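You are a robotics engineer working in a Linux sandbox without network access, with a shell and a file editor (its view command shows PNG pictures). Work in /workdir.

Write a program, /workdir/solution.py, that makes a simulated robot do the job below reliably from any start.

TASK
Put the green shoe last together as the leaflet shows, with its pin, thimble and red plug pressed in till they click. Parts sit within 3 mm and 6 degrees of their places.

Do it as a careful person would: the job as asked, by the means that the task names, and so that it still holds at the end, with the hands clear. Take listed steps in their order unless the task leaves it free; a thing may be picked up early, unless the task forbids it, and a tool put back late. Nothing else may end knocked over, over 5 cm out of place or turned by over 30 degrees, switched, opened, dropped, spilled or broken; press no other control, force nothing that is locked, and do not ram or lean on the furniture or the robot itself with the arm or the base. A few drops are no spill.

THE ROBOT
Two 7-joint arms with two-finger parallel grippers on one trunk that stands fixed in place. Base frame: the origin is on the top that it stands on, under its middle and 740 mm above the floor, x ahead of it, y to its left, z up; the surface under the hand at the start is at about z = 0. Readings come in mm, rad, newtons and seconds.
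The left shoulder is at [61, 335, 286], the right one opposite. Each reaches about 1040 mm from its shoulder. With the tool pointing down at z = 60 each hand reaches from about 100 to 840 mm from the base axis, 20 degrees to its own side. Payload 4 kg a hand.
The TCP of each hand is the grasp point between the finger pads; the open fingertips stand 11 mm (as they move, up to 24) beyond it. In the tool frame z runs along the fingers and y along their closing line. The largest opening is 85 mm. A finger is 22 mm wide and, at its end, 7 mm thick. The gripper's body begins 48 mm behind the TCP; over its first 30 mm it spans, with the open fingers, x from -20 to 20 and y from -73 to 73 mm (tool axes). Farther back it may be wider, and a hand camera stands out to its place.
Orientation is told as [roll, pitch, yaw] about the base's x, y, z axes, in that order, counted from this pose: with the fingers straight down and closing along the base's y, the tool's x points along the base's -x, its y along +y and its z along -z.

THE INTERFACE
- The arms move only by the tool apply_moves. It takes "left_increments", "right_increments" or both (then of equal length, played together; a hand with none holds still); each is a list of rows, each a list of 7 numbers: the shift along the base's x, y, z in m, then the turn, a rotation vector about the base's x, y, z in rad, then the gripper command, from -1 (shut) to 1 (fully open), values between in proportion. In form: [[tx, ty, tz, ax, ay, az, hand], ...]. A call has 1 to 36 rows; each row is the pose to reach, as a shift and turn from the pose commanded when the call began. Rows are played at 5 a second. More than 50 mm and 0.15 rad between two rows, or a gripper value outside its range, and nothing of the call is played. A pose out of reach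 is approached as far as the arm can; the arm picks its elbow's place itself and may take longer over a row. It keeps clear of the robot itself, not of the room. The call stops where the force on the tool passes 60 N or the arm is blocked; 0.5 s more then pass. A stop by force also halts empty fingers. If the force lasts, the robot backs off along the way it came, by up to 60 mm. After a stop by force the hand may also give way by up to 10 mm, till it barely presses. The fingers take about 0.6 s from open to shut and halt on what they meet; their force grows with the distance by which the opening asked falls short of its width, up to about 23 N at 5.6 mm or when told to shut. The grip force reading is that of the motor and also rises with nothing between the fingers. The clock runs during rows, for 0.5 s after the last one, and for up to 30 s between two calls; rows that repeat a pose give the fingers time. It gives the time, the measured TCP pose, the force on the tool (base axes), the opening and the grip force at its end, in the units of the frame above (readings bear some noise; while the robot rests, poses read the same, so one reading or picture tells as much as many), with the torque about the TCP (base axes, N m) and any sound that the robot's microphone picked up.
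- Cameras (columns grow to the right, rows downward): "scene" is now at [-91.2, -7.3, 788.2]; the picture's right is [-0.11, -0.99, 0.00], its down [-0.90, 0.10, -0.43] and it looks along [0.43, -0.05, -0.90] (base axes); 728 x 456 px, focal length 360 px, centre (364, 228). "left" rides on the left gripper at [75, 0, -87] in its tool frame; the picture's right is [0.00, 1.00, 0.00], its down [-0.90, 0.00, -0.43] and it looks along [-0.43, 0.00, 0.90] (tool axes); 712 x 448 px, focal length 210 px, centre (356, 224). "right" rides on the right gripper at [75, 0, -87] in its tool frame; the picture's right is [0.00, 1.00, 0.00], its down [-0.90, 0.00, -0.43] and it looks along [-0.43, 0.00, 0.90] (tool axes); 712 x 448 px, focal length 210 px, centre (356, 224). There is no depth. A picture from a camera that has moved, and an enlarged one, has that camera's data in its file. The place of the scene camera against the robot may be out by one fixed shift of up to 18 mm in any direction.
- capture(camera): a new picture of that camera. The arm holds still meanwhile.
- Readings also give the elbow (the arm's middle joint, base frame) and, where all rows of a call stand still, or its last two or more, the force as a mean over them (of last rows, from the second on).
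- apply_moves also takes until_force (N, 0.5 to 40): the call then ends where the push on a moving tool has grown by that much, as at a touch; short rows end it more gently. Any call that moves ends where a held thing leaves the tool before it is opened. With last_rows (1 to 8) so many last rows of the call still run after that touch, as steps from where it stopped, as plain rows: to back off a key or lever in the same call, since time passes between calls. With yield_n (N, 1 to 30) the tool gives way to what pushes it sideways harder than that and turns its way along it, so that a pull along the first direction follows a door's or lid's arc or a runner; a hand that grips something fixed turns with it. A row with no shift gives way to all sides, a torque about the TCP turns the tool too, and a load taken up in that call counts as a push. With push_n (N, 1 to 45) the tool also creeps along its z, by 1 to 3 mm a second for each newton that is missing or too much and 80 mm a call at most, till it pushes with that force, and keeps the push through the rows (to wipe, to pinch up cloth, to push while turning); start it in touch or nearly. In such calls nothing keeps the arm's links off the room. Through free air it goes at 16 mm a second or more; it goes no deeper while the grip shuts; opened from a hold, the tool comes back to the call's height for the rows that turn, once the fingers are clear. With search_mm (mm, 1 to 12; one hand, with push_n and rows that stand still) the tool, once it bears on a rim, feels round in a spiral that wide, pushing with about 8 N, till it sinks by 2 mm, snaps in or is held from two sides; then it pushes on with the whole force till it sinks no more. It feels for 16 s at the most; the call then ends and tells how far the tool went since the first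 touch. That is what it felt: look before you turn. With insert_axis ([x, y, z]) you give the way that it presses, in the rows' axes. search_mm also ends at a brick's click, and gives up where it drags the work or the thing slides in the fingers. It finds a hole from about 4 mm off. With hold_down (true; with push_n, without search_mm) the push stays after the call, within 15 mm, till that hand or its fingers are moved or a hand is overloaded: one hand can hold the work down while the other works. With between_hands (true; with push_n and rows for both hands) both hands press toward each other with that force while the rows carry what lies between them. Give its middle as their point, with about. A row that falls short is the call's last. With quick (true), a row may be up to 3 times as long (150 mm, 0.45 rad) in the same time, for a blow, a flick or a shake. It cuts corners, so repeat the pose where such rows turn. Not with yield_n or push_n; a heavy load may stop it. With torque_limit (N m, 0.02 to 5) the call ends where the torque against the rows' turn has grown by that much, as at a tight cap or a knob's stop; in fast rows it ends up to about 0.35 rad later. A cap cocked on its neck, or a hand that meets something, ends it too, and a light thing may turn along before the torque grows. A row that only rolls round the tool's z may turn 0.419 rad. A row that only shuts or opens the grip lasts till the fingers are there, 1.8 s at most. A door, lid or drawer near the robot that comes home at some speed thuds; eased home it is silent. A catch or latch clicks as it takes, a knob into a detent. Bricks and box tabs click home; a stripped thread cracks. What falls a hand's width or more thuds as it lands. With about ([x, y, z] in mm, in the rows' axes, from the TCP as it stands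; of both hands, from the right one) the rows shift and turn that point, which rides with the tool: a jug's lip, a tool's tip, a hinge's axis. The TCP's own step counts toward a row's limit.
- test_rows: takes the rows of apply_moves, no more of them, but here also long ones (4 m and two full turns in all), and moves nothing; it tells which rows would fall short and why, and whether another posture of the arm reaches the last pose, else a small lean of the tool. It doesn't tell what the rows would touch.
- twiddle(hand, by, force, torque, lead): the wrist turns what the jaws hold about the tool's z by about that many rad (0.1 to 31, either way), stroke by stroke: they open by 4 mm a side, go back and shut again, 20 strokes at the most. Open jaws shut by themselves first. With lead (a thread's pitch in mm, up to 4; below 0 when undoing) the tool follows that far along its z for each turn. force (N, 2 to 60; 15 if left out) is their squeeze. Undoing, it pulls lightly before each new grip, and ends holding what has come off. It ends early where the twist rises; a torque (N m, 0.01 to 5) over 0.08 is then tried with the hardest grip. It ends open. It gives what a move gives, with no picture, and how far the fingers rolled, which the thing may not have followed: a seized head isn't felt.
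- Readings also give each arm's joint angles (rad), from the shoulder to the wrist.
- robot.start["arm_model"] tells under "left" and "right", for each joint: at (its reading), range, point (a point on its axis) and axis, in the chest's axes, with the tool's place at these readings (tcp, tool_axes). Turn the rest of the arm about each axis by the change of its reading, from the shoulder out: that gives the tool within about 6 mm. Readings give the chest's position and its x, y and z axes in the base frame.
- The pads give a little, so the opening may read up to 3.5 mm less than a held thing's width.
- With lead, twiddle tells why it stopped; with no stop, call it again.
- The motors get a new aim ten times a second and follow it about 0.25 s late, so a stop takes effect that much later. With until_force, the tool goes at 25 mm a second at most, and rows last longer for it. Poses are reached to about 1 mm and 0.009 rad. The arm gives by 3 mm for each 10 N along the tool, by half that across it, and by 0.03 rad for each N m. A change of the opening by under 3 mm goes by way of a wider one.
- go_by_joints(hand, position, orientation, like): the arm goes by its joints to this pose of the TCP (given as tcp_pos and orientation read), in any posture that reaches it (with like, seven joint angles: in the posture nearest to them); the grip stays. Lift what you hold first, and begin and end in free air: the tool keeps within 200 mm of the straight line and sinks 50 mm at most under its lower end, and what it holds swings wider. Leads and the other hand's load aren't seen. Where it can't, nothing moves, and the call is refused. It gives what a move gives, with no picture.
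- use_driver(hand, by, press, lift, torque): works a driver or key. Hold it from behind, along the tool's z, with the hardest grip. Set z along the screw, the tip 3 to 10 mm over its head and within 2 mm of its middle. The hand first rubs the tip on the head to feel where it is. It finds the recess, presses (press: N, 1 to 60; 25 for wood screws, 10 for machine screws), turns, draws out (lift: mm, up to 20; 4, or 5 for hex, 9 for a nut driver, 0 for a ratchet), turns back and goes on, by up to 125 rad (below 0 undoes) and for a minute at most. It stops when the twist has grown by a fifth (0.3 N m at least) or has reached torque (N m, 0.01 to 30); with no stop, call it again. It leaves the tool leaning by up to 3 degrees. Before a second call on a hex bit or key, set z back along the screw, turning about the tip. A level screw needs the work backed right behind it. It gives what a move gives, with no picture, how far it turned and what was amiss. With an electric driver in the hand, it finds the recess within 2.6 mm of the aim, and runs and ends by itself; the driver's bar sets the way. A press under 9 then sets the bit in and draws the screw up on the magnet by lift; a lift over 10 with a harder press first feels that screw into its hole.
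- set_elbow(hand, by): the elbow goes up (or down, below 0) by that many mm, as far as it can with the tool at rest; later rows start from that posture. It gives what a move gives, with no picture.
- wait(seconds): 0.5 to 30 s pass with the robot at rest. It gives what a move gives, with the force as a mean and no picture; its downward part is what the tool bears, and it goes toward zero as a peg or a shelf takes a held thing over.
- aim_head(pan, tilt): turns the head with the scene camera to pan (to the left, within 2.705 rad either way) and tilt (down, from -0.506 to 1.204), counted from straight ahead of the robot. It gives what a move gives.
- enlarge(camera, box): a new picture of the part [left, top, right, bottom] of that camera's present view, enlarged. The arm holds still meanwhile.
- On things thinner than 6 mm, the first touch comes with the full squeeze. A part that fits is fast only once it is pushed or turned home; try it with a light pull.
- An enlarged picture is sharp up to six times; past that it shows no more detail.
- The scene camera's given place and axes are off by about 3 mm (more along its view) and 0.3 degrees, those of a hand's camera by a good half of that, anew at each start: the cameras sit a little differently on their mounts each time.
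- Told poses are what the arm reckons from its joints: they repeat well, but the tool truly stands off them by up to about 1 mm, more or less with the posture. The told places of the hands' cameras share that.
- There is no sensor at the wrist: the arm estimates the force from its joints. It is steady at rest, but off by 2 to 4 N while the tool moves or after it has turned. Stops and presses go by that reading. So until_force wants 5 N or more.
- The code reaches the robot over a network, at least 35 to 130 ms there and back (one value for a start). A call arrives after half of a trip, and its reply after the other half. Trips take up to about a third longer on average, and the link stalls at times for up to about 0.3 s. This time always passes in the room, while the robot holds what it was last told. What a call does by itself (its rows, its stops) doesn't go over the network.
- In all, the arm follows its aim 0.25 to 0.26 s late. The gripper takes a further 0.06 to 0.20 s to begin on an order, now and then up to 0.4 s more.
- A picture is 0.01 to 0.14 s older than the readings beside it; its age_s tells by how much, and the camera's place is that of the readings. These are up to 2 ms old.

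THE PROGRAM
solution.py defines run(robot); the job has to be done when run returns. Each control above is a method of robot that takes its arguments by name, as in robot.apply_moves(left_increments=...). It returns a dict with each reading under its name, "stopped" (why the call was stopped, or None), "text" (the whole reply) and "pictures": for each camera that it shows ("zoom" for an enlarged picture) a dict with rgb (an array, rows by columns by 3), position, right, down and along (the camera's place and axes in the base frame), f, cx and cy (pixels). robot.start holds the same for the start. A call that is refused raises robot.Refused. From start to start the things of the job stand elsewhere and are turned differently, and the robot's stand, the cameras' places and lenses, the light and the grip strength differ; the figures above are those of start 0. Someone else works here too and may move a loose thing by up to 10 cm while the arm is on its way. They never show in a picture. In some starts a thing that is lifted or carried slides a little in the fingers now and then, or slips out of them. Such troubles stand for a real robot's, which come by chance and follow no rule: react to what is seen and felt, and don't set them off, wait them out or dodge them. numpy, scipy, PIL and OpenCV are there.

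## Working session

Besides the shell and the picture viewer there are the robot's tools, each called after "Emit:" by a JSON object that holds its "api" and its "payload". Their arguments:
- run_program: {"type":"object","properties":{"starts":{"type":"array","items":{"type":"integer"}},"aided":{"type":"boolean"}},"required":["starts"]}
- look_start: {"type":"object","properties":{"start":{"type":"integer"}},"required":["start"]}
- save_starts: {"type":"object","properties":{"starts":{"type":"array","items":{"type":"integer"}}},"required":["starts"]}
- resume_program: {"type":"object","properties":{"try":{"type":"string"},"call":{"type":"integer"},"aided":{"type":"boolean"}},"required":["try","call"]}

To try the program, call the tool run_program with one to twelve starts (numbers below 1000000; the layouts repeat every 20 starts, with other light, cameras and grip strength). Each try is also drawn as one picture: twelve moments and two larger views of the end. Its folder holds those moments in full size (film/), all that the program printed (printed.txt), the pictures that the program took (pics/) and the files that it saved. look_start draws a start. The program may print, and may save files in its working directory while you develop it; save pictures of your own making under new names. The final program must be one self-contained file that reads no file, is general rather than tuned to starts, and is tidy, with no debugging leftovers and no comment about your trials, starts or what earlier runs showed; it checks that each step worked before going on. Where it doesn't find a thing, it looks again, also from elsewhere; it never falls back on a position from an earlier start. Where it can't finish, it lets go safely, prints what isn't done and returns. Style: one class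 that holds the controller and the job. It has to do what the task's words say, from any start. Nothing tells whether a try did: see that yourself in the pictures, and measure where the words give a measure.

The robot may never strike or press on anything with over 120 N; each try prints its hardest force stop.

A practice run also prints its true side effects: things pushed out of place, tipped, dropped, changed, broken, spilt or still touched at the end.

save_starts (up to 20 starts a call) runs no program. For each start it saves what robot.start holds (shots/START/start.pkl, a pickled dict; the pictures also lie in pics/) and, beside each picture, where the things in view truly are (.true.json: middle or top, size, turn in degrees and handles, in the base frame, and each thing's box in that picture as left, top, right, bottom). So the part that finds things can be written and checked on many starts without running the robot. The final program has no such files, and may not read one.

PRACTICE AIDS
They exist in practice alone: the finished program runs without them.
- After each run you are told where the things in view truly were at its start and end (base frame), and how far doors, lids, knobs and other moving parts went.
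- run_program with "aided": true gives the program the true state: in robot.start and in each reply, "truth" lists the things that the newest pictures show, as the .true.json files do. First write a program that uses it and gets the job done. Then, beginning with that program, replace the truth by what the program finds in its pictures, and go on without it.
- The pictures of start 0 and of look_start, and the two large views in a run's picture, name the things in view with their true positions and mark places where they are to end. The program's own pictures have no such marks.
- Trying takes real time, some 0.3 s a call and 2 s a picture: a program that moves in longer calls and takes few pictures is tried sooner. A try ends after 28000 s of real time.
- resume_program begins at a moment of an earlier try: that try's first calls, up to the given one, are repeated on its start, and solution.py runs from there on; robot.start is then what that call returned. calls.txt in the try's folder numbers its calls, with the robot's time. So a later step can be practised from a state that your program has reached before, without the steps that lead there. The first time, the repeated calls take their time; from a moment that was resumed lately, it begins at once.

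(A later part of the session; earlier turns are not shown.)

```bash
cd /workdir/src; cat geo.py; cat arm.py
```

```text
"""Puts the green shoe last together: heel part, instep block, pin, thimble and plug, in the leaflet's order.

Things are found by matching models of them to the edges in the pictures. Lengths are in mm, poses are 4 x 4 matrices.
"""
from itertools import product
from types import SimpleNamespace

import cv2
import numpy as np
from scipy.spatial import cKDTree
from scipy.spatial.transform import Rotation

UP = np.array([0.0, 0.0, 1.0])


# ---------------------------------------------------------------- geometry

def length(v):
    return np.linalg.norm(v, axis=-1)


def unit(v):
    return np.asarray(v, float) / np.maximum(length(v), 1e-12)[..., None]


def rot(vector):
    return Rotation.from_rotvec(np.array(vector, float)).as_matrix()


def rotvec(matrix):
    return Rotation.from_matrix(matrix[:3, :3]).as_rotvec()


def frame(position=(0, 0, 0), turn=0.0):
    """A pose from a position and a rotation matrix or a yaw."""
    out = np.eye(4)
    out[:3, :3] = turn if np.ndim(turn) else rot([0, 0, turn])
    out[:3, 3] = position
    return out


def inverse(pose):
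    return frame(-pose[:3, :3].T @ pose[:3, 3], pose[:3, :3].T)


def carry(pose, points):
    """Points moved by a pose or by each of a stack of poses."""
    if pose.ndim == 2:
        return np.asarray(points, float) @ pose[:3, :3].T + pose[:3, 3]
    return np.asarray(points, float) @ pose[:, :3, :3].transpose(0, 2, 1) + pose[:, None, :3, 3]


def shifted(pose, shift):
    return frame(pose[:3, 3] + shift, pose[:3, :3])


def carry_about(pose, pivot, turn, shift):
    """The pose turned by a rotation vector about one of its own points, then shifted."""
    centre = carry(pose, pivot)
    return frame(centre + shift - rot(turn) @ centre, rot(turn)) @ pose


def yaw_of(matrix):
    return np.arctan2(matrix[1, 0] - matrix[0, 1], matrix[0, 0] + matrix[1, 1])


def wrap(angle):
    return (angle + np.pi) % (2 * np.pi) - np.pi


def turns(count):
    return np.arange(count) * 2 * np.pi / count


# ---------------------------------------------------------------- shapes

def circle(x, y, radius, z, count=24):
    return np.c_[x + radius * np.cos(turns(count)), y + radius * np.sin(turns(count)), np.full(count, float(z))]


def box(low, high):
    (a, b, c), (d, e, f) = low, high
    return [[(a, b, z), (d, b, z), (d, e, z), (a, e, z)] for z in (c, f)]


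def turned(profile, centre=(0, 0), count=32):
    return [circle(*centre, radius, z, count) for radius, z in profile]


def surface_points(triangles, spacing):
    """Points spread evenly over the triangles."""
    points = []
    for a, b, c in triangles:
        n, m = (int(max(length(u), length(v)) / spacing * 1.5) + 2 for u, v in ((b - a, c - a), (c - b, c - b)))
        s, t = np.linspace(0, 1, n)[:, None, None], np.linspace(0, 1, m)[None, :, None]
        points.append((a + s * (b - a + t * (c - b))).reshape(-1, 3))
    points = np.vstack(points)
    return points[np.unique((points / spacing).round(), axis=0, return_index=True)[1]]


def make_shape(solids, lines=(), unsure=None, smooth=None, spacing=None):
    """A mesh from stacks of rings, with lines drawn on it.

    unsure picks the edge points that do not show, smooth the creases that are really rounded.
    """
    points, faces, drawn = [], [], []
    for rings in solids:
        count, size = np.shape(rings)[:2]
        index = len(points) + np.arange(count * size).reshape(count, size)
        points.extend(np.reshape(rings, (-1, 3)))
        after = np.roll(index, -1, 1)
        mesh = [np.stack([index[:-1], after[:-1], after[1:]], -1), np.stack([index[:-1], after[1:], index[1:]], -1)]
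        for end in (index[0][::-1], index[-1]):
            a, b = end[:size // 2], end[::-1][:size // 2]
            mesh += [np.stack([a[:-1], a[1:], b[1:]], -1), np.stack([a[:-1], b[1:], b[:-1]], -1)]
        mesh = np.vstack([m.reshape(-1, 3) for m in mesh])
        faces.append(mesh if np.linalg.det(np.array(points)[mesh]).sum() > 0 else mesh[:, ::-1])
    for line in lines:
        index = len(points) + np.arange(len(line))
        points.extend(line)
        drawn.extend(zip(index[:-1], index[1:]))
    points = np.array(points, float)
    _, first, same = np.unique(points.round(5), axis=0, return_index=True, return_inverse=True)
    faces = first[same.ravel()][np.vstack(faces)]
    a, b, c = points[faces].transpose(1, 0, 2)
    normals = np.cross(b - a, c - a)
    faces, normals = faces[length(normals) > 1e-6], unit(normals[length(normals) > 1e-6])
    neighbours = {}
    for number, face in enumerate(faces):
        for k in range(3):
            neighbours.setdefault(tuple(sorted((face[k], face[k - 1]))), []).append(number)
    edges = np.array(list(neighbours) + drawn)
    sides = np.array([(f[0], f[-1]) for f in neighbours.values()] + [(-1, -1)] * len(drawn))
    sharp = np.sum(normals[sides[:, 0]] * normals[sides[:, 1]], 1) < 0.83
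    if smooth:
        sharp &= ~smooth(points[edges].mean(1))
    corners = points[np.unique(faces)]
    middle = (corners.min(0) + corners.max(0)) / 2
    cloud = surface_points(points[faces], spacing) if spacing else corners
    return SimpleNamespace(triangles=points[faces], normals=normals, edges=points[edges], sides=sides, sharp=sharp,
                           drawn=sides[:, 0] < 0, unsure=unsure, corners=corners, middle=middle, cloud=cloud,
                           radius=length(corners - middle).max(), few=cloud[::len(cloud) // 60 + 1])


def distance(shape, one, other):
    """How far a shape's points move from one pose to the other."""
    return length(carry(one, shape.few) - carry(other, shape.few)).max()


def facing(shape, eye):
    return np.sum((eye - shape.triangles[:, 0]) * shape.normals, 1) > 0


def covered(shape, eye, points):
    """Which of the points the shape hides from the eye."""
    front = facing(shape, eye)
    a, b, c = (shape.triangles[front] - eye).transpose(1, 0, 2)
    sight = points - eye
    inside = (sight @ np.cross(a, b).T < 0) & (sight @ np.cross(b, c).T < 0) & (sight @ np.cross(c, a).T < 0)
    ray, face = np.nonzero(inside)
    normals = shape.normals[front][face]
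    share = np.sum(a[face] * normals, 1) / np.minimum(np.sum(sight[ray] * normals, 1), -1e-9)
    out = np.zeros(len(points), bool)
    out[ray[(1 - share) * length(sight[ray]) > 1.2]] = True
    return out


def contour(shape, pose, eye, spacing, screens=()):
    """Points along the edges seen from the eye, and their directions. screens are (shape, pose) pairs in the way."""
    own_eye = carry(inverse(pose), eye)
    one, two = facing(shape, own_eye)[shape.sides.T]
    chosen = np.nonzero(shape.drawn | (one != two) | (one & two & shape.sharp))[0]
    a, b = shape.edges[chosen].transpose(1, 0, 2)
    ends = np.cumsum(length(b - a) * np.where(shape.drawn[chosen], 2.0, 1.0))
    marks = np.arange(spacing / 2, ends[-1], spacing)
    which, starts = np.searchsorted(ends, marks), np.r_[0, ends[:-1]]
    points = a[which] + (b - a)[which] * ((marks - starts[which]) / (ends - starts)[which])[:, None]
    seen = ~covered(shape, own_eye, points)
    if shape.unsure:
        seen &= ~shape.unsure(points) | shape.drawn[chosen][which]
    points = carry(pose, points)
    for other, place in screens:
        seen &= ~covered(other, carry(inverse(place), eye), carry(inverse(place), points))
    return points[seen], unit(b - a)[which][seen] @ pose[:3, :3].T


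# ---------------------------------------------------------------- pictures

def camera_pose(picture):
    axes = np.array([picture["right"], picture["down"], picture["along"]], float).T
    return frame(picture["position"], Rotation.from_matrix(axes).as_matrix())


def make_view(picture, shift=0.0, grey=0.0):
    """A picture with its pinhole camera, whose told place is corrected by shift; tints count from that of grey."""
    pose = shifted(camera_pose(picture), shift)
    rgb = np.ascontiguousarray(picture["rgb"])
    r, g, b = cv2.GaussianBlur(rgb.astype(np.float32), (0, 0), 0.9).transpose(2, 0, 1)
    return SimpleNamespace(pose=pose, eye=pose[:3, 3], f=picture["f"], centre=np.array([picture["cx"], picture["cy"]]),
                           size=np.array(rgb.shape[1::-1]), rgb=rgb,
                           tones=np.dstack([(r + g + b) / 3, 2 * (g - b), 1.5 * (r - g)]),
                           tints=np.log(np.dstack([r + 3, b + 3]) / (g[..., None] + 3)) - grey)


def project(view, points):
    p = carry(inverse(view.pose), points)
    return view.centre + view.f * p[..., :2] / np.maximum(p[..., 2:], 1e-3)


def grain(view, point):
    """The size of a pixel at this point."""
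    return max((point - view.eye) @ view.pose[:3, 2], 1.0) / view.f


def rays(view, pixels):
    p = (np.asarray(pixels, float) - view.centre) / view.f
    return np.concatenate([p, np.ones_like(p[..., :1])], -1) @ view.pose[:3, :3].T


def on_level(view, pixels, z):
    """Where the pixels' rays come down to the height z."""
    sight = rays(view, pixels)
    return view.eye + sight * (z - view.eye[2]) / np.minimum(sight[..., 2:], -1e-6)


def in_picture(view, pixels, margin=0):
    return np.all((pixels > margin) & (pixels < view.size - margin), -1)


def sample(image, pixels):
    grid = np.asarray(pixels - 0.5, np.float32)
    return cv2.remap(image, grid[..., 0], grid[..., 1], cv2.INTER_LINEAR, borderMode=cv2.BORDER_REPLICATE)


def indices(view, pixels):
    """The rows and columns of the pixels, kept inside the picture."""
    return tuple(np.clip(pixels[..., k], 0, view.size[k] - 1).astype(int) for k in (1, 0))


def tint_mask(view, tint):
    return length(view.tints - tint[:2]) < tint[2]


def has_tint(view, shape, pose, tint):
    """Whether enough of a shape shows in this tint."""
    pixels = project(view, carry(pose, shape.few))
    return np.sum(tint_mask(view, tint)[indices(view, pixels)] & in_picture(view, pixels)) > 0.08 * len(pixels)


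def hidden(shape, pose, view, points):
    """Which of very many points a shape hides in the view."""
    outline, pixels = project(view, carry(pose, shape.corners)), project(view, points)
    out = np.all((pixels > outline.min(0)) & (pixels < outline.max(0)), 1)
    out[out] = covered(shape, carry(inverse(pose), view.eye), carry(inverse(pose), points[out]))
    return out


def widened(image, pixels):
    return cv2.dilate(image.astype(np.float32), np.ones((2 * round(pixels) + 1,) * 2, np.uint8))


def edge_maps(view, slack):
    """For each of eight directions: how clear an edge runs that way within about slack pixels."""
    x, y = (cv2.Sobel(view.tones, cv2.CV_32F, *order) / (4 * view.tones[..., :1] + 56) for order in ((1, 0), (0, 1)))
    strength = np.clip((np.sqrt(np.sum(x * x + y * y, 2)) - 0.03) / 0.1, 0, 1)
    double = np.arctan2(-2 * np.sum(x * y, 2), np.sum(y * y - x * x, 2))
    maps = [widened(strength * np.maximum(np.cos(double - np.float32(angle)), 0), 0.7 * slack) for angle in turns(8)]
    return np.array([cv2.GaussianBlur(one, (0, 0), 0.5 * slack) for one in maps])


def scan(shape, tint, view, rests, spots, slack):
    """The poses, best first, in which a shape looks most like the picture: one of the rests, set on one of the spots."""
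    pixel = grain(view, spots.mean(0))
    maps, mask = edge_maps(view, slack / pixel), tint_mask(view, tint)
    near = widened(mask, 0.6 * shape.radius / pixel) * widened(maps.max(0), 0.6 * shape.radius / pixel)
    pixels = project(view, spots + carry(rests[0], shape.middle))
    spots = spots[in_picture(view, pixels) & (near[indices(view, pixels)] > 0.5)]
    cells = (spots[:, :2] // 110) @ (1, 1000)
    found = []
    for cell in np.unique(cells):
        here = spots[cells == cell]
        centre = here.mean(0)
        for rest in rests:
            points, directions = contour(shape, shifted(rest, centre), view.eye, shape.radius / 9)
            along = project(view, points + directions) - project(view, points)
            bins = np.round(np.arctan2(along[:, 1], along[:, 0]) * 8 / np.pi).astype(int) % 8
            kept = here
            for step, count in ((5, len(here) // 25 + 8), (1, 8)):
                pixels = project(view, kept[:, None] + points[::step] - centre)
                scores = np.where(in_picture(view, pixels), maps[(bins[::step], *indices(view, pixels))], 0.4).mean(1)
                order = np.argsort(-scores)[:count]
                kept, scores = kept[order], scores[order]
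            scores += 0.5 * mask[indices(view, project(view, kept[:, None] + carry(rest, shape.few)))].mean(1)
            found.append((scores.max(), shifted(rest, kept[scores.argmax()])))
    poses = []
    for _, pose in sorted(found, key=lambda one: -one[0])[:200]:
        if all(distance(shape, pose, other) > 0.5 * shape.radius for other in poses):
            poses.append(pose)
    return poses


def nearest_edges(view, points, directions, span):
    """For each edge point: the plane through the eye and the picture's edge within span pixels, and its strength."""
    pixels = project(view, points)
    along = unit(project(view, points + 0.1 * directions) - pixels)
    across = np.c_[-along[:, 1], along[:, 0]]
    steps = np.arange(-np.ceil(span) - 2, np.ceil(span) + 3)
    line = pixels[:, None] + steps[None, :, None] * across[:, None]
    profile = sum(sample(view.tones, line + k * along[:, None]) for k in (-3, -1.5, 0, 1.5, 3)) / 5
    slope = length(profile[:, 2:] - profile[:, :-2]) / (profile[..., :1].mean(1) + 14)
    peak = (slope[:, 1:-1] >= slope[:, 2:]) & (slope[:, 1:-1] >= slope[:, :-2])
    merit = np.sqrt(slope[:, 1:-1]) * peak * np.exp(-1.2 * (steps[2:-2] / span) ** 2)
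    best, rows = merit.argmax(1), np.arange(len(points))
    before, top, after = (slope[rows, best + k] for k in range(3))
    shift = steps[2:-2][best] + np.clip(0.5 * (before - after) / np.minimum(before - 2 * top + after, -1e-6), -1, 1)
    found = pixels + shift[:, None] * across
    strength = np.clip((top - 0.022) / 0.07, 0, 1) * (merit[rows, best] > 0) * in_picture(view, found, 3)
    return unit(np.cross(rays(view, found), rays(view, found + along))), strength


def fit(shape, view, prior, spread, reach, screens=(), start=None, pivot=None):
    """Move a shape till its edges lie on those in the view; give its pose and the share of its edges found.

    spread is the doubt about the prior pose, along and about the base's axes, at the pivot or the shape's middle.
    Edges are looked for within reach of the start pose, or else of the prior one.
    """
    stiffness, share = np.diag(np.asarray(spread, float) ** -2), 0.0
    pose, pivot = prior if start is None else start, shape.middle if pivot is None else pivot
    for near in np.r_[reach, np.geomspace(reach, 0.7, 4 + int(2 * np.log2(max(reach, 1)))), 0.7]:
        centre = carry(pose, pivot)
        points, directions = contour(shape, pose, view.eye, shape.radius / 45, screens)
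        seen, pixel = in_picture(view, project(view, points), 4), grain(view, centre)
        if seen.sum() < 12:
            return pose, 0.0
        points = points[seen]
        planes, strength = nearest_edges(view, points, directions[seen], max(2.5, near / pixel))
        miss = np.sum(planes * (points - view.eye), 1)
        weight = strength / (1 + (miss / max(0.35 * near, pixel)) ** 2) ** 2 / (0.5 + 3 * pixel) ** 2
        slopes = np.c_[planes, np.cross(points - centre, planes)]
        pull = stiffness @ np.r_[centre - carry(prior, pivot), rotvec(pose @ inverse(prior))] + slopes.T @ (weight * miss)
        step = -np.linalg.solve(stiffness + slopes.T @ (slopes * weight[:, None]), pull)
        pose = carry_about(pose, pivot, step[3:], step[:3])
        share = np.mean(np.minimum(1, 3 * strength) * (abs(miss) < 0.3 + pixel))
    return pose, share


def best_of(fits):
    return max(fits, key=lambda one: one[1])


# ---------------------------------------------------------------- the robot

SHOULDERS = {"left": np.array([61.0, 335.0, 286.0]), "right": np.array([61.0, -335.0, 286.0])}
SIDES = {"left": 1, "right": -1}
UPPER_ARM, FOREARM, WRIST, WIDEST = 421.0, 314.0, 310.0, 85.0
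DOWN = np.diag([-1.0, 1.0, -1.0])
ROBOT = make_shape([turned([(50, 0), (50, 40)]), box((-120, -30, 80), (75, 30, 100)),
                    [circle(0, 0, 22, 40), circle(-5, 0, 22, 100), circle(-110, 0, 22, 650)],
                    turned([(30, 650), (90, 700), (90, 830)], (-110, 0)),
                    *(turned([(52, 0), (52, 330)], shoulder[:2]) for shoulder in SHOULDERS.values())], spacing=6)


def tool_pose(position, yaw, pitch=0.0):
    return frame(position, rot([0, 0, yaw]) @ rot([0, pitch, 0]) @ DOWN)


PARKS = {"left": tool_pose((330, 430, 330), np.pi), "right": tool_pose((330, -400, 330), np.pi)}
LOOKOUTS = [*PARKS.items()] + [(hand, tool_pose((x, side * y, 330), side * yaw))
                               for x, y, yaw in ((330, 250, np.pi / 2), (300, 110, np.pi), (380, 460, -2.2))
                               for hand, side in SIDES.items()]


def fingertip(opening):
    """How far the fingertips stand beyond the TCP."""
    return np.sqrt(57.1 ** 2 - (opening / 2 - 4.9) ** 2) - 32


def pad_shape(opening):
    """The light faces that the two fingers turn to the hand's camera."""
    t, w = fingertip(opening), opening / 2
    return make_shape([box((10.99, y, t - 36.95), (11, y + 5, t - 3)) for y in (w + 1.85, -w - 6.85)])


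def finger_shape(opening):
    """All of the gripper that its own camera sees."""
    t, w = fingertip(opening), opening / 2
    levels = [(12, w, w + 13, t + 0.5), (12, w, w + 14, t - 36), (16, w, w + 33, t - 37), (20, 5, 73, -80)]
    return make_shape([[[(-x, s * a, z), (x, s * a, z), (x, s * b, z), (-x, s * b, z)] for x, a, b, z in levels]
                       for s in (-1, 1)] + [box((-17, -35, -80), (17, 35, -49))])


def hand_balls(opening):
    """The hand as balls (x, y, z, radius) in the tool's frame."""
    t, w = fingertip(opening), opening / 2
    half = [(x, w + 3.5, t - z, 3.5) for x in (-7.5, 0, 7.5) for z in (3.5, 10, 18, 26, 34)]
    half += [(x, w + 3.5, t - 1.5, 0.5) for x in (-10.5, 10.5)]
    half += [(x, w + 7, t - z, 6) for x in (-5, 5) for z in (12, 22, 32)]
    half += [(x, w + 17 + k * (31 - 0.7 * w), t - 50 - 42 * k, 15) for x in (-5, 5) for k in (0, 0.5, 1)]
    half += [(x, w + 8 + k * (5 - w), t - 44 + k * (-18 - t), 6) for x in (-13, 13) for k in (0, 0.5)]
    half += [(x, y, -58, 10) for x in (-10, 10) for y in (8, 28)] + [(0, 20, -82, 25), (35, 26, -153, 24), (58, 26, -153, 24)]
    whole = [(0, 0, -z, 40) for z in (115, 150, 185, 220, 255)] + [(0, 0, -WRIST, 55), (58, 0, -153, 24)]
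    whole += [(81, 0, -102, 22), (52, 0, -108, 16), (-36, 0, -104, 23)]
    return np.vstack([half, np.array(half) * (1, -1, 1, 1), whole])


def posture(hand, poses):
    """For a stack of tool poses, with the elbow up: the slack to the arm's limits, the last joint's twist, the elbow."""
    along, across = poses[:, :3, 2], poses[:, :3, 1]
    wrist = poses[:, :3, 3] - WRIST * along
    arm = wrist - SHOULDERS[hand]
    reach, out = length(arm), unit(arm)
    bend = np.arccos(np.clip((FOREARM ** 2 + reach ** 2 - UPPER_ARM ** 2) / (2 * FOREARM * reach), -1, 1))[:, None]
    forearm = out * np.cos(bend) - unit(UP - out * out[:, 2:]) * np.sin(bend)
    hinge = np.cross(along, forearm)
    twist = np.arctan2(np.sum(np.cross(across, hinge) * along, 1), np.sum(hinge * across, 1))
    flex = np.arccos(np.clip(np.sum(forearm * along, 1), -1, 1))
    own_side = 230 + np.minimum(SIDES[hand] * wrist[:, 1], SIDES[hand] * poses[:, 1, 3])
    slack = np.min([reach - 249, 720 - reach, length(arm[:, :2]) - 170, 300 * (flex - 0.3), 300 * (1.95 - flex), own_side], 0)
    return slack, twist, wrist - FOREARM * forearm


def tree(points):
    return cKDTree(points, leafsize=48, balanced_tree=False, compact_nodes=False)


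def as_balls(points):
    return np.pad(points, ((0, 0), (0, 1)))


def gap(obstacles, poses, balls, enough=40):
    """For a stack of poses: how near the balls come to the points in the tree."""
    distances = obstacles.query(carry(poses, balls[:, :3]), distance_upper_bound=enough + balls[:, 3].max())[0]
    return np.minimum((distances - balls[:, 3]).min(1), enough)


def forearm_gap(obstacles, hand, poses):
    wrist, elbow = poses[:, :3, 3] - WRIST * poses[:, :3, 2], posture(hand, poses)[2]
    centres = wrist[:, None] + np.linspace(0.2, 0.8, 4)[:, None] * (elbow - wrist)[:, None]
    return obstacles.query(centres, distance_upper_bound=100)[0].min(1) - 58


def lowest(poses, balls):
    return (carry(poses, balls[:, :3])[..., 2] - balls[:, 3]).min(1)


def raised(poses, height):
    out = np.array(poses)
    out[..., 2, 3] += height
    return out


def between(start, end, step, yaw=None):
    """Evenly spaced tool poses after start and up to end; yaw is the turn about the vertical on the way."""
    first, last = (yaw_of(pose[:3, :3] @ DOWN) for pose in (start, end))
    yaw = wrap(last - first) if yaw is None else yaw
    a, b = (rotvec(pose[:3, :3] @ DOWN @ rot([0, 0, -y])) for pose, y in ((start, first), (end, last)))
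    count = int(max(length(end[:3, 3] - start[:3, 3]) / step, (abs(yaw) + length(b - a)) / 0.12)) + 1
    k = np.arange(1, count + 1)[:, None] / count
    out = start + k[..., None] * (end - start)
    out[:, :3, :3] = rot(a + k * (b - a)) @ rot((first + k * yaw) * UP) @ DOWN
    return out


def effort(hand, tools, opening, room):
    """How awkward it is to come down to each of these tool poses; infinite where it cannot be done."""
    cost = np.full(len(tools), np.inf)
    slack, twist, _ = posture(hand, tools)
    slack = np.minimum(slack, posture(hand, raised(tools, 100))[0])
    good = (slack > 0) & (tools[:, 2, 2] < -0.58)
    if good.any():
        balls, tools, slack, twist = hand_balls(opening), tools[good], slack[good], abs(twist[good])
        free = np.min([gap(room, raised(tools, height), balls) for height in (0, 20, 45, 75, 105)], 0)
        free = np.minimum(free, forearm_gap(room, hand, tools))
        cost[good] = (np.maximum(0, 40 - slack) / 30 + 0.15 * twist + 2 * np.maximum(0, twist - 2.5)
                      + length(tools[:, :2, 3] - SHOULDERS[hand][:2]) / 500
                      + np.where(free > 3, 8 * np.exp(-np.maximum(free, 0) / 8), np.inf))
    return cost


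def opening_for(name):
    return min(WIDEST, WIDTHS[name] + (30 if name in BLOCKS else 18))


def presses(name):
    """The tool's poses, in the last's frame, in which the shut fingertips touch a part that is home."""
    yaws = (np.pi / 2, -np.pi / 2) if name == PIN else turns(12)
    return np.array([tool_pose(PRESS_POINTS[name] + (fingertip(0) - 1) * UP, yaw) for yaw in yaws])


def grasps(name):
    """The ways to hold a part: the tool's poses in the part's frame, what each costs, and its kind."""
    def hold(point, yaw, pitch, edge=0.0):
        return tool_pose(point, yaw, pitch) @ frame((edge * np.sign(pitch), 0, -fingertip(WIDTHS[name])))

    ways = []
    pitches = np.radians([0, 15, -15, 30, -30, 45, -45])
    if name in BLOCKS:
        point, skew, lifts = {FORE: ((48, 6.7, 5), 0, [0]), HEEL: ((-66, 4.8, 24), -0.04, [0, 10, 20]),
                              INSTEP: ((-8, 0, 39), 0, [0])}[name]
        for yaw, pitch, lift in product((0, np.pi), pitches, lifts):
            pose = hold(point + UP * (lift + 8 * abs(np.sin(pitch))), yaw + skew, pitch)
            ways.append((pose, 3 * abs(pitch) + lift / 20, len(ways)))
    else:
        standing, lying, edge = {PIN: (26, 23.5, -1.5), THIMBLE: (25.5, 22, 0), PLUG: (6.5, 4, -1.5)}[name]
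        kinds = [(standing + 3 * abs(np.sin(pitch)), pitch, 6.5) for pitch in pitches]
        kinds += [(lying, pitch, edge) for pitch in np.radians([45, -45])]
        if name != PLUG:
            kinds += [(SHAPES[name].corners[:, 2].max() - 7, pitch, -2) for pitch in np.radians([135, -135])]
        for (kind, (z, pitch, edge)), yaw in product(enumerate(kinds), turns(24)):
            ways.append((hold(z * UP, yaw, pitch, edge), 3 * abs(pitch) + 0.1 * kind, kind))
    return [np.array(column) for column in zip(*ways)]
```

```bash
cd /workdir/src; sed -n 1,345p job.py
```

```text
# ---------------------------------------------------------------- the job

# The shifts, along and across the line of sight, with which a part is offered to its place one after the other.
ASIDES = [(0, 0), (0, 0), (0.9, 0), (-0.9, 0), (0, 0.8), (0, -0.8), (1.7, 0), (-1.7, 0),
          (1, 1), (-1, -1), (1, -1), (-1, 1)]
GOOD_STAND = 9.0


class LastAssembler:
    """Moves the robot, keeps track of the things on the table and does the job.

    A step that goes wrong raises RuntimeError; the hands are then cleared and the step is tried anew.
    """

    def __init__(self, robot):
        self.robot, self.now = robot, robot.start
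        self.lenses = dict(robot.start["pictures"])
        self.mounts = {hand: inverse(self.tool(hand)) @ camera_pose(self.lenses[hand]) for hand in SIDES}
        self.camera_errors = {camera: np.zeros(3) for camera in self.lenses}
        self.greys = dict.fromkeys(self.lenses, 0.0)
        self.aims = {hand: self.tool(hand) for hand in SIDES}
        self.openings = dict.fromkeys(SIDES, WIDEST)
        self.poses = {}
        self.load = None
        self.done = []
        self.clicked = False

    # ------------------------------------------------------------ moving

    def call(self, control, **arguments):
        try:
            reply = getattr(self.robot, control)(**arguments)
        except self.robot.Refused as refusal:
            raise RuntimeError(f"{control} was refused: {refusal}") from refusal
        if "left_tcp_pos" in reply:
            self.now = reply
        self.clicked |= any("heard" in line and ("snap" in line or "click" in line) for line in reply["text"].splitlines())
        return reply

    def tool(self, hand):
        turn = Rotation.from_euler("xyz", self.now[hand + "_orientation"]).as_matrix()
        return frame(self.now[hand + "_tcp_pos"], turn @ DOWN)

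    def width(self, hand):
        return self.now[hand + "_gripper_width"]

    def balls(self, hand):
        """The hand and its load as balls in the tool's frame."""
        balls = hand_balls(self.width(hand))
        if self.load and self.load.hand == hand:
            cloud = SHAPES[self.load.name].cloud
            balls = np.vstack([balls, as_balls(carry(self.load.held, cloud[::len(cloud) // 150]))])
        return balls

    def play(self, hand, poses, touching=False, **options):
        """Send the tool through up to 36 poses; tell whether they were all played."""
        aim, grip = self.aims[hand], 2 * self.openings[hand] / WIDEST - 1
        rows = [np.r_[(pose[:3, 3] - aim[:3, 3]) / 1000, rotvec(pose @ inverse(aim)), grip].tolist() for pose in poses]
        reply = self.call("apply_moves", **{hand + "_increments": rows}, **options)
        aim, tool = poses[-1], self.tool(hand)
        played = not reply["stopped"] and "out of reach" not in reply["text"]
        if not played:
            aim = tool
        elif not touching:
            aim = frame(aim[:3, 3] + 0.3 * (tool[:3, 3] - aim[:3, 3]), rot(0.3 * rotvec(tool @ inverse(aim))) @ aim[:3, :3])
        self.aims[hand] = aim
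        return played

    def move(self, hand, pose, step=15.0, **options):
        """Go straight to a pose close by; tell whether the way was free."""
        way = [*between(self.aims[hand], pose, step), pose]
        free = all(self.play(hand, way[k:k + 36], **options) for k in range(0, len(way), 36))
        self.check_load(hand)
        return free

    def go(self, hand, pose, step=15.0, **options):
        if not self.move(hand, pose, step, **options):
            raise RuntimeError(f"the {hand} hand did not get through")

    def grip(self, hand, opening, touching=False):
        self.openings[hand] = min(opening, WIDEST)
        self.play(hand, [self.aims[hand]] * 4, touching)

    def check_load(self, hand):
        load = self.load
        if load and load.hand == hand and ("left the" in (self.now["stopped"] or "") or self.width(hand) < 0.3 * WIDTHS[load.name]):
            self.load = None
            raise RuntimeError(f"the {load.name} is not between the fingers")

    def travel(self, hand, goal):
        """Go to a pose on a way that keeps the arm and its load off everything."""
        for leg in self.route(hand, goal):
            for piece in np.array_split(leg, len(leg) // 16 + 1):
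                played = self.play(hand, [*piece, piece[-1]])
                self.check_load(hand)
                if not played:
                    raise RuntimeError(f"the {hand} hand was stopped on its way")
                if length(self.now[hand + "_elbow"] - posture(hand, piece[-1:])[2][0]) > 60:
                    self.call("set_elbow", hand=hand, by=300)

    def route(self, hand, goal):
        start, room, balls = self.aims[hand], self.room(), self.balls(hand)

        def clearance(poses):
            return np.min([gap(room, poses, balls), lowest(poses, balls), forearm_gap(room, hand, poses)], 0)

        ends = np.array([start, goal])
        margin, least = min(20, clearance(ends).min() - 1.5), min(10, posture(hand, ends)[0].min() - 5)
        joint = -SIDES[hand] * self.now[hand + "_joint angles"][6]
        yaw = wrap(yaw_of(goal[:3, :3] @ DOWN) - yaw_of(start[:3, :3] @ DOWN))
        outward = unit(((start + goal)[:3, 3] / 2 - SHOULDERS[hand]) * (1, 1, 0))
        best = None
        for height, bulge in sorted(product((0, 25, 50, 80, 120, 170, 230, 300), (0, 60, -60, 130, -130, 220)),
                                    key=lambda way: way[0] + abs(way[1]) / 2):
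            first, last = (raised(pose, max(0, ends[:, 2, 3].min() + height - pose[2, 3])) for pose in ends)
            ways = []
            for turn in (yaw, yaw - np.copysign(2 * np.pi, yaw)):
                across = between(first, last, 30 if bulge == 0 else 18, turn)
                across[:, :3, 3] += bulge * np.sin(np.pi * np.arange(1, len(across) + 1) / len(across))[:, None] * outward
                twist = np.unwrap(np.r_[joint, posture(hand, across)[1]])
                ways.append((abs(twist[-1]) + 3 * max(0, abs(twist).max() - 3.2) + 0.02 * abs(turn), turn, across))
            across = min(ways, key=lambda way: way[:2])[2]
            legs = [between(start, first, 20)] * int(first[2, 3] > start[2, 3]) + [across]
            legs += [between(last, goal, 20)] * int(last[2, 3] > goal[2, 3])
            poses = np.vstack([start[None], *legs])
            if posture(hand, poses)[0].min() < least or length(np.diff(poses[:, :3, 3], axis=0)).max() > 45:
                continue
            room_left = clearance(np.vstack([poses, (poses[1:] + poses[:-1]) / 2])).min()
            if room_left >= margin:
                return legs
            if best is None or room_left > best[0]:
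                best = room_left, legs
        if best is None or best[0] < min(margin, 6):
            raise RuntimeError(f"there is no free way for the {hand} hand")
        return best[1]

    def rise(self, hand, level):
        """Go straight up till the lowest point of the hand and its load is at that level."""
        short = level - lowest(self.aims[hand][None], self.balls(hand))[0]
        if short > 1:
            self.move(hand, raised(self.aims[hand], short))

    def park(self, *hands):
        for hand in hands:
            if length(self.tool(hand)[:3, 3] - PARKS[hand][:3, 3]) > 10:
                self.rise(hand, 105 if self.poses else 300)
                self.openings[hand] = WIDEST
                self.travel(hand, PARKS[hand])

    def make_way_for(self, hand):
        self.park(*(other for other in SIDES if other != hand))

    # ------------------------------------------------------------ looking

    def enlarge(self, camera, corner, share):
        size = np.array(self.lenses[camera]["rgb"].shape[1::-1])
        bounds = [int(v) for v in (*corner, *(corner + share * size))]
        return self.call("enlarge", camera=camera, box=bounds)["pictures"]["zoom"]

    def view(self, camera, picture):
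        error = self.camera_errors[camera]
        return make_view(picture, self.tool(camera)[:3, :3] @ error if camera in SIDES else error, self.greys[camera])

    def zoom(self, camera, points, margin=8.0):
        """An enlarged view of these points."""
        whole = self.view(camera, self.lenses[camera])
        if camera in SIDES:
            whole.pose = self.tool(camera) @ shifted(self.mounts[camera], self.camera_errors[camera])
            whole.eye = whole.pose[:3, 3]
        pixels = np.clip(project(whole, points), 0, whole.size)
        share = np.clip(((np.ptp(pixels, axis=0) + 2 * margin / grain(whole, points.mean(0))) / whole.size).max(), 1 / 6, 1)
        corner = np.clip((pixels.min(0) + pixels.max(0) - share * whole.size) / 2, 0, (1 - share) * whole.size)
        return self.view(camera, self.enlarge(camera, corner, share))

    def overview(self, camera):
        """All that a camera sees, joined from four enlarged quarters."""
        height, width = self.lenses[camera]["rgb"].shape[:2]
        rows = [[self.enlarge(camera, np.array([x, y]), 0.5) for x in (0, width / 2)] for y in (0, height / 2)]
        rgb = np.vstack([np.hstack([quarter["rgb"] for quarter in row]) for row in rows])
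        return self.view(camera, {**rows[0][0], "rgb": rgb})

    def level_under(self, points):
        """The height of the table, or of the holder where the points lie on that."""
        if HOLDER not in self.poses:
            return np.zeros(points.shape[:-1])
        size = SHAPES[HOLDER].corners.max(0)
        return size[2] * np.all(abs(carry(inverse(self.poses[HOLDER]), points))[..., :2] < size[:2], -1)

    def screens(self, camera, name):
        """What may hide a thing from a camera."""
        screens = [(finger_shape(self.width(camera)), self.tool(camera))] if camera in SIDES else []
        if self.load and self.load.name != name:
            screens.append((SHAPES[self.load.name], self.tool(self.load.hand) @ self.load.held))
        return screens + [(self.shape(other), pose) for other, pose in self.poses.items()
                          if other != name and other in BLOCKS + (HOLDER,)]

    def match(self, camera, view, name, pose, reach, pivot=None, screens=()):
        """Fit a resting thing to a view: its pose, and how well it agrees in edges and colour."""
        shape = self.shape(name)
        pivot = shape.middle if pivot is None else pivot
        tilt = 1e-4 if abs(pose[2, 2]) > 0.99 else 0.03
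        spread = (reach, reach, shape.radius / 25, tilt, tilt, reach / shape.radius)
        pose, share = fit(shape, view, pose, spread, reach, [*self.screens(camera, name), *screens], pivot=pivot)
        level = self.level_under(carry(pose, shape.middle)) if name in FITTINGS else 0
        return resting(shape, pose, level, carry(pose, pivot) - view.eye), share * has_tint(view, shape, pose, TINTS[name])

    def guesses(self, camera, view, name, fallen=False, around=None):
        """The likeliest poses of a thing in a view, anywhere on the table or around a point, and their agreement."""
        shape = self.shape(name)
        slack, ways = slack_for(shape), rests(name, shape, fallen)
        if not ways:
            return []
        low, high = ((-150, -680), (780, 680)) if around is None else (around[:2] - 35, around[:2] + 35)
        spots = np.stack(np.meshgrid(*map(np.arange, low, high, (slack, slack)), 0.0), -1).reshape(-1, 3)
        if name in FITTINGS:
            spots[:, 2] = self.level_under(spots)
        for other, pose in self.poses.items():
            if other != name:
                spots = spots[~hidden(self.shape(other), pose, view, spots + carry(ways[0], shape.middle))]
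        poses = scan(shape, TINTS[name], view, ways, spots, slack)[:5]
        return sorted((self.match(camera, view, name, pose, 2 * slack) for pose in poses), key=lambda one: -one[1])

    def find(self, camera, view, name):
        """Search a view for a thing and make sure of it in an enlarged picture."""
        found = []
        for fallen in (False, True):
            for pose, share in self.guesses(camera, view, name, fallen)[:3]:
                if share > 0.5 and not (found and best_of(found)[1] > 0.82):
                    close = self.zoom(camera, carry(pose, self.shape(name).corners), 15)
                    found.append(self.match(camera, close, name, pose, 3))
                    self.trace("find", camera, name, close, pose, *found[-1])
            if found and best_of(found)[1] > 0.82:
                break
        if found and best_of(found)[1] > {THIMBLE: 0.74, BIN: 0.5}.get(name, 0.6):
            self.poses[name] = best_of(found)[0]

    def loose_things(self):
        return [name for name in (LEAFLET, BIN, *BLOCKS, HOLDER, *FITTINGS) if name == FORE or name not in self.done]

    def survey(self, needed=()):
        """Check where all things are; look from elsewhere for those needed that the scene camera does not show."""
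        self.park(*SIDES)
        view = self.overview("scene")
        for name in self.loose_things():
            pose, share = self.match("scene", view, name, self.poses[name], 6) if name in self.poses else (None, 0)
            if share < (0.8 if name == THIMBLE else 0.6) or distance(self.shape(name), pose, self.poses[name]) > 7:
                self.find("scene", view, name)
        for hand, lookout in LOOKOUTS:
            missing = [name for name in needed if name not in self.poses]
            if missing:
                self.travel(hand, lookout)
                view = self.overview(hand)
                for name in missing:
                    self.find(hand, view, name)
                self.park(hand)

    def calibrate_hand_camera(self, hand):
        """Correct the camera's told place by where it sees its own finger pads."""
        self.grip(hand, 50)
        pads, tool = pad_shape(self.width(hand)), self.tool(hand)
        view = self.zoom(hand, carry(tool, pads.corners))
        seen, share = best_of(fit(pads, view, tool, (4, 4, 4, 1e-4, 1e-4, 1e-4), 2.5, start=tool @ frame((x, y, x)))
                              for x, y in product((-2.5, 0, 2.5), (-3, -1, 1, 3)))
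        self.trace("calibrate", hand, share, *-(inverse(tool) @ seen)[:3, 3])
        if share > 0.7:
            self.camera_errors[hand] -= (inverse(tool) @ seen)[:3, 3]
        self.grip(hand, WIDEST)

    def calibrate_scene_camera(self):
        """Correct the camera's told place, and all that it has seen, by where the hands' cameras see the parts."""
        eye = camera_pose(self.lenses["scene"])[:3, 3]
        middles = {name: carry(pose, SHAPES[name].middle) for name, pose in self.poses.items()}
        matrix, pull = np.eye(3) / 100, np.zeros(3)
        for hand in SIDES:
            view = self.overview(hand)
            for name in middles.keys() & {*BLOCKS, HOLDER, PIN, PLUG}:
                for pose, share in self.guesses(hand, view, name, around=middles[name])[:1]:
                    sight = unit(middles[name] - eye)
                    across = (np.eye(3) - np.outer(sight, sight)) * (share > 0.7)
                    matrix += across
                    pull += across @ (carry(pose, SHAPES[name].middle) - eye)
                    self.trace("pair", hand, name, share, *(carry(pose, SHAPES[name].middle) - middles[name])[:2])
        error = self.camera_errors["scene"] = np.linalg.solve(matrix, pull)
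        for name, middle in middles.items():
            self.poses[name] = shifted(self.poses[name], error - (middle - eye) * error[2] / (middle - eye)[2])

    def measure(self, hand, name, reach=4.0, focus=None, screens=()):
        """Refine the pose of a resting thing by a hand's camera, most of all at the focus, a point of its own."""
        shape, pose = self.shape(name), self.poses[name]
        points = shape.corners if focus is None else shape.cloud[length(shape.cloud - focus) < 35]
        view = self.zoom(hand, carry(pose, points), reach + 4)
        found, share = self.match(hand, view, name, pose, reach, focus, screens)
        self.trace("measure", hand, name, view, pose, found, share)
        if share > 0.6:
            self.poses[name] = found
        return share > 0.6

    def confirm(self, hand, name, reach=4.0, screens=()):
        if not self.measure(hand, name, reach, screens=screens):
            del self.poses[name]
            raise RuntimeError(f"the {name} is not where it was seen")

    def measure_load(self, hand, standing=False):
        """See how the part lies in the fingers; tell how far it has slid, or infinity if it cannot be made out.

        One picture does not tell depth well: a part that still stands keeps its height, a lifted one its place
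        across the fingers.
        """
        load, tool = self.load, self.tool(hand)
        shape, pose, prior = SHAPES[load.name], tool @ load.held, tool @ load.first
        view, screens = self.zoom(hand, carry(pose, shape.corners)), self.screens(hand, load.name)
        pivot = carry(inverse(prior), carry(tool, (0, 0, fingertip(self.width(hand)) - 5)))
        spread = (2, 2, 0.15, 0.1, 0.1, 0.1) if standing else (0.15, 0.15, 3, 0.1, 0.1, 0.1)
        found, share = fit(shape, view, prior, spread, 4, screens, pose, pivot)
        if share < 0.8:
            starts = [carry_about(pose, pivot, tool[:3, 1] * angle, (0, 0, drop))
                      for angle, drop in product((0, 0.2, -0.2, 0.45, -0.45), (0, -5, -11, 5))]
            slid, better = best_of(fit(shape, view, start, (2, 2, 3, 0.15, 0.15, 0.15), 5, screens) for start in starts)
            if better > share + 0.08:
                found, share, standing = slid, better, True
        self.trace("load", hand, load.name, view, pose, found, share)
        if share < 0.6:
            return np.inf
        load.held = inverse(tool) @ found
        load.first = load.held if standing else load.first
        return distance(shape, found, pose)

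    def inspect(self, hand, name):
        """How high a part stands above its place in the last; None if it is not there."""
        shape, (point, entry) = SHAPES[name], PLACES[name]
        screens = [(shape, self.poses[FORE] @ frame(point + UP * height)) for height in (0, entry / 2)]
        self.confirm(hand, FORE, 10, screens)
        if name in FITTINGS:
            self.measure(hand, FORE, 2, MOUTHS[name], screens)
        seat = self.poses[FORE] @ frame(point)
        view = self.zoom(hand, np.vstack([carry(raised(seat, height), shape.corners) for height in (0, entry)]))
        pose, share = best_of(fit(shape, view, raised(seat, height), (0.3, 0.3, 3, 0.02, 0.02, 0.02), 3, self.screens(hand, name))
                              for height in np.arange(0, entry, 3))
        self.trace("inspect", hand, name, view, seat, pose, share)
        if share > 0.6 and has_tint(view, shape, pose, TINTS[name]) and length((pose - seat)[:2, 3]) < 2.5:
            return pose[2, 3] - seat[2, 3]
        return None
```

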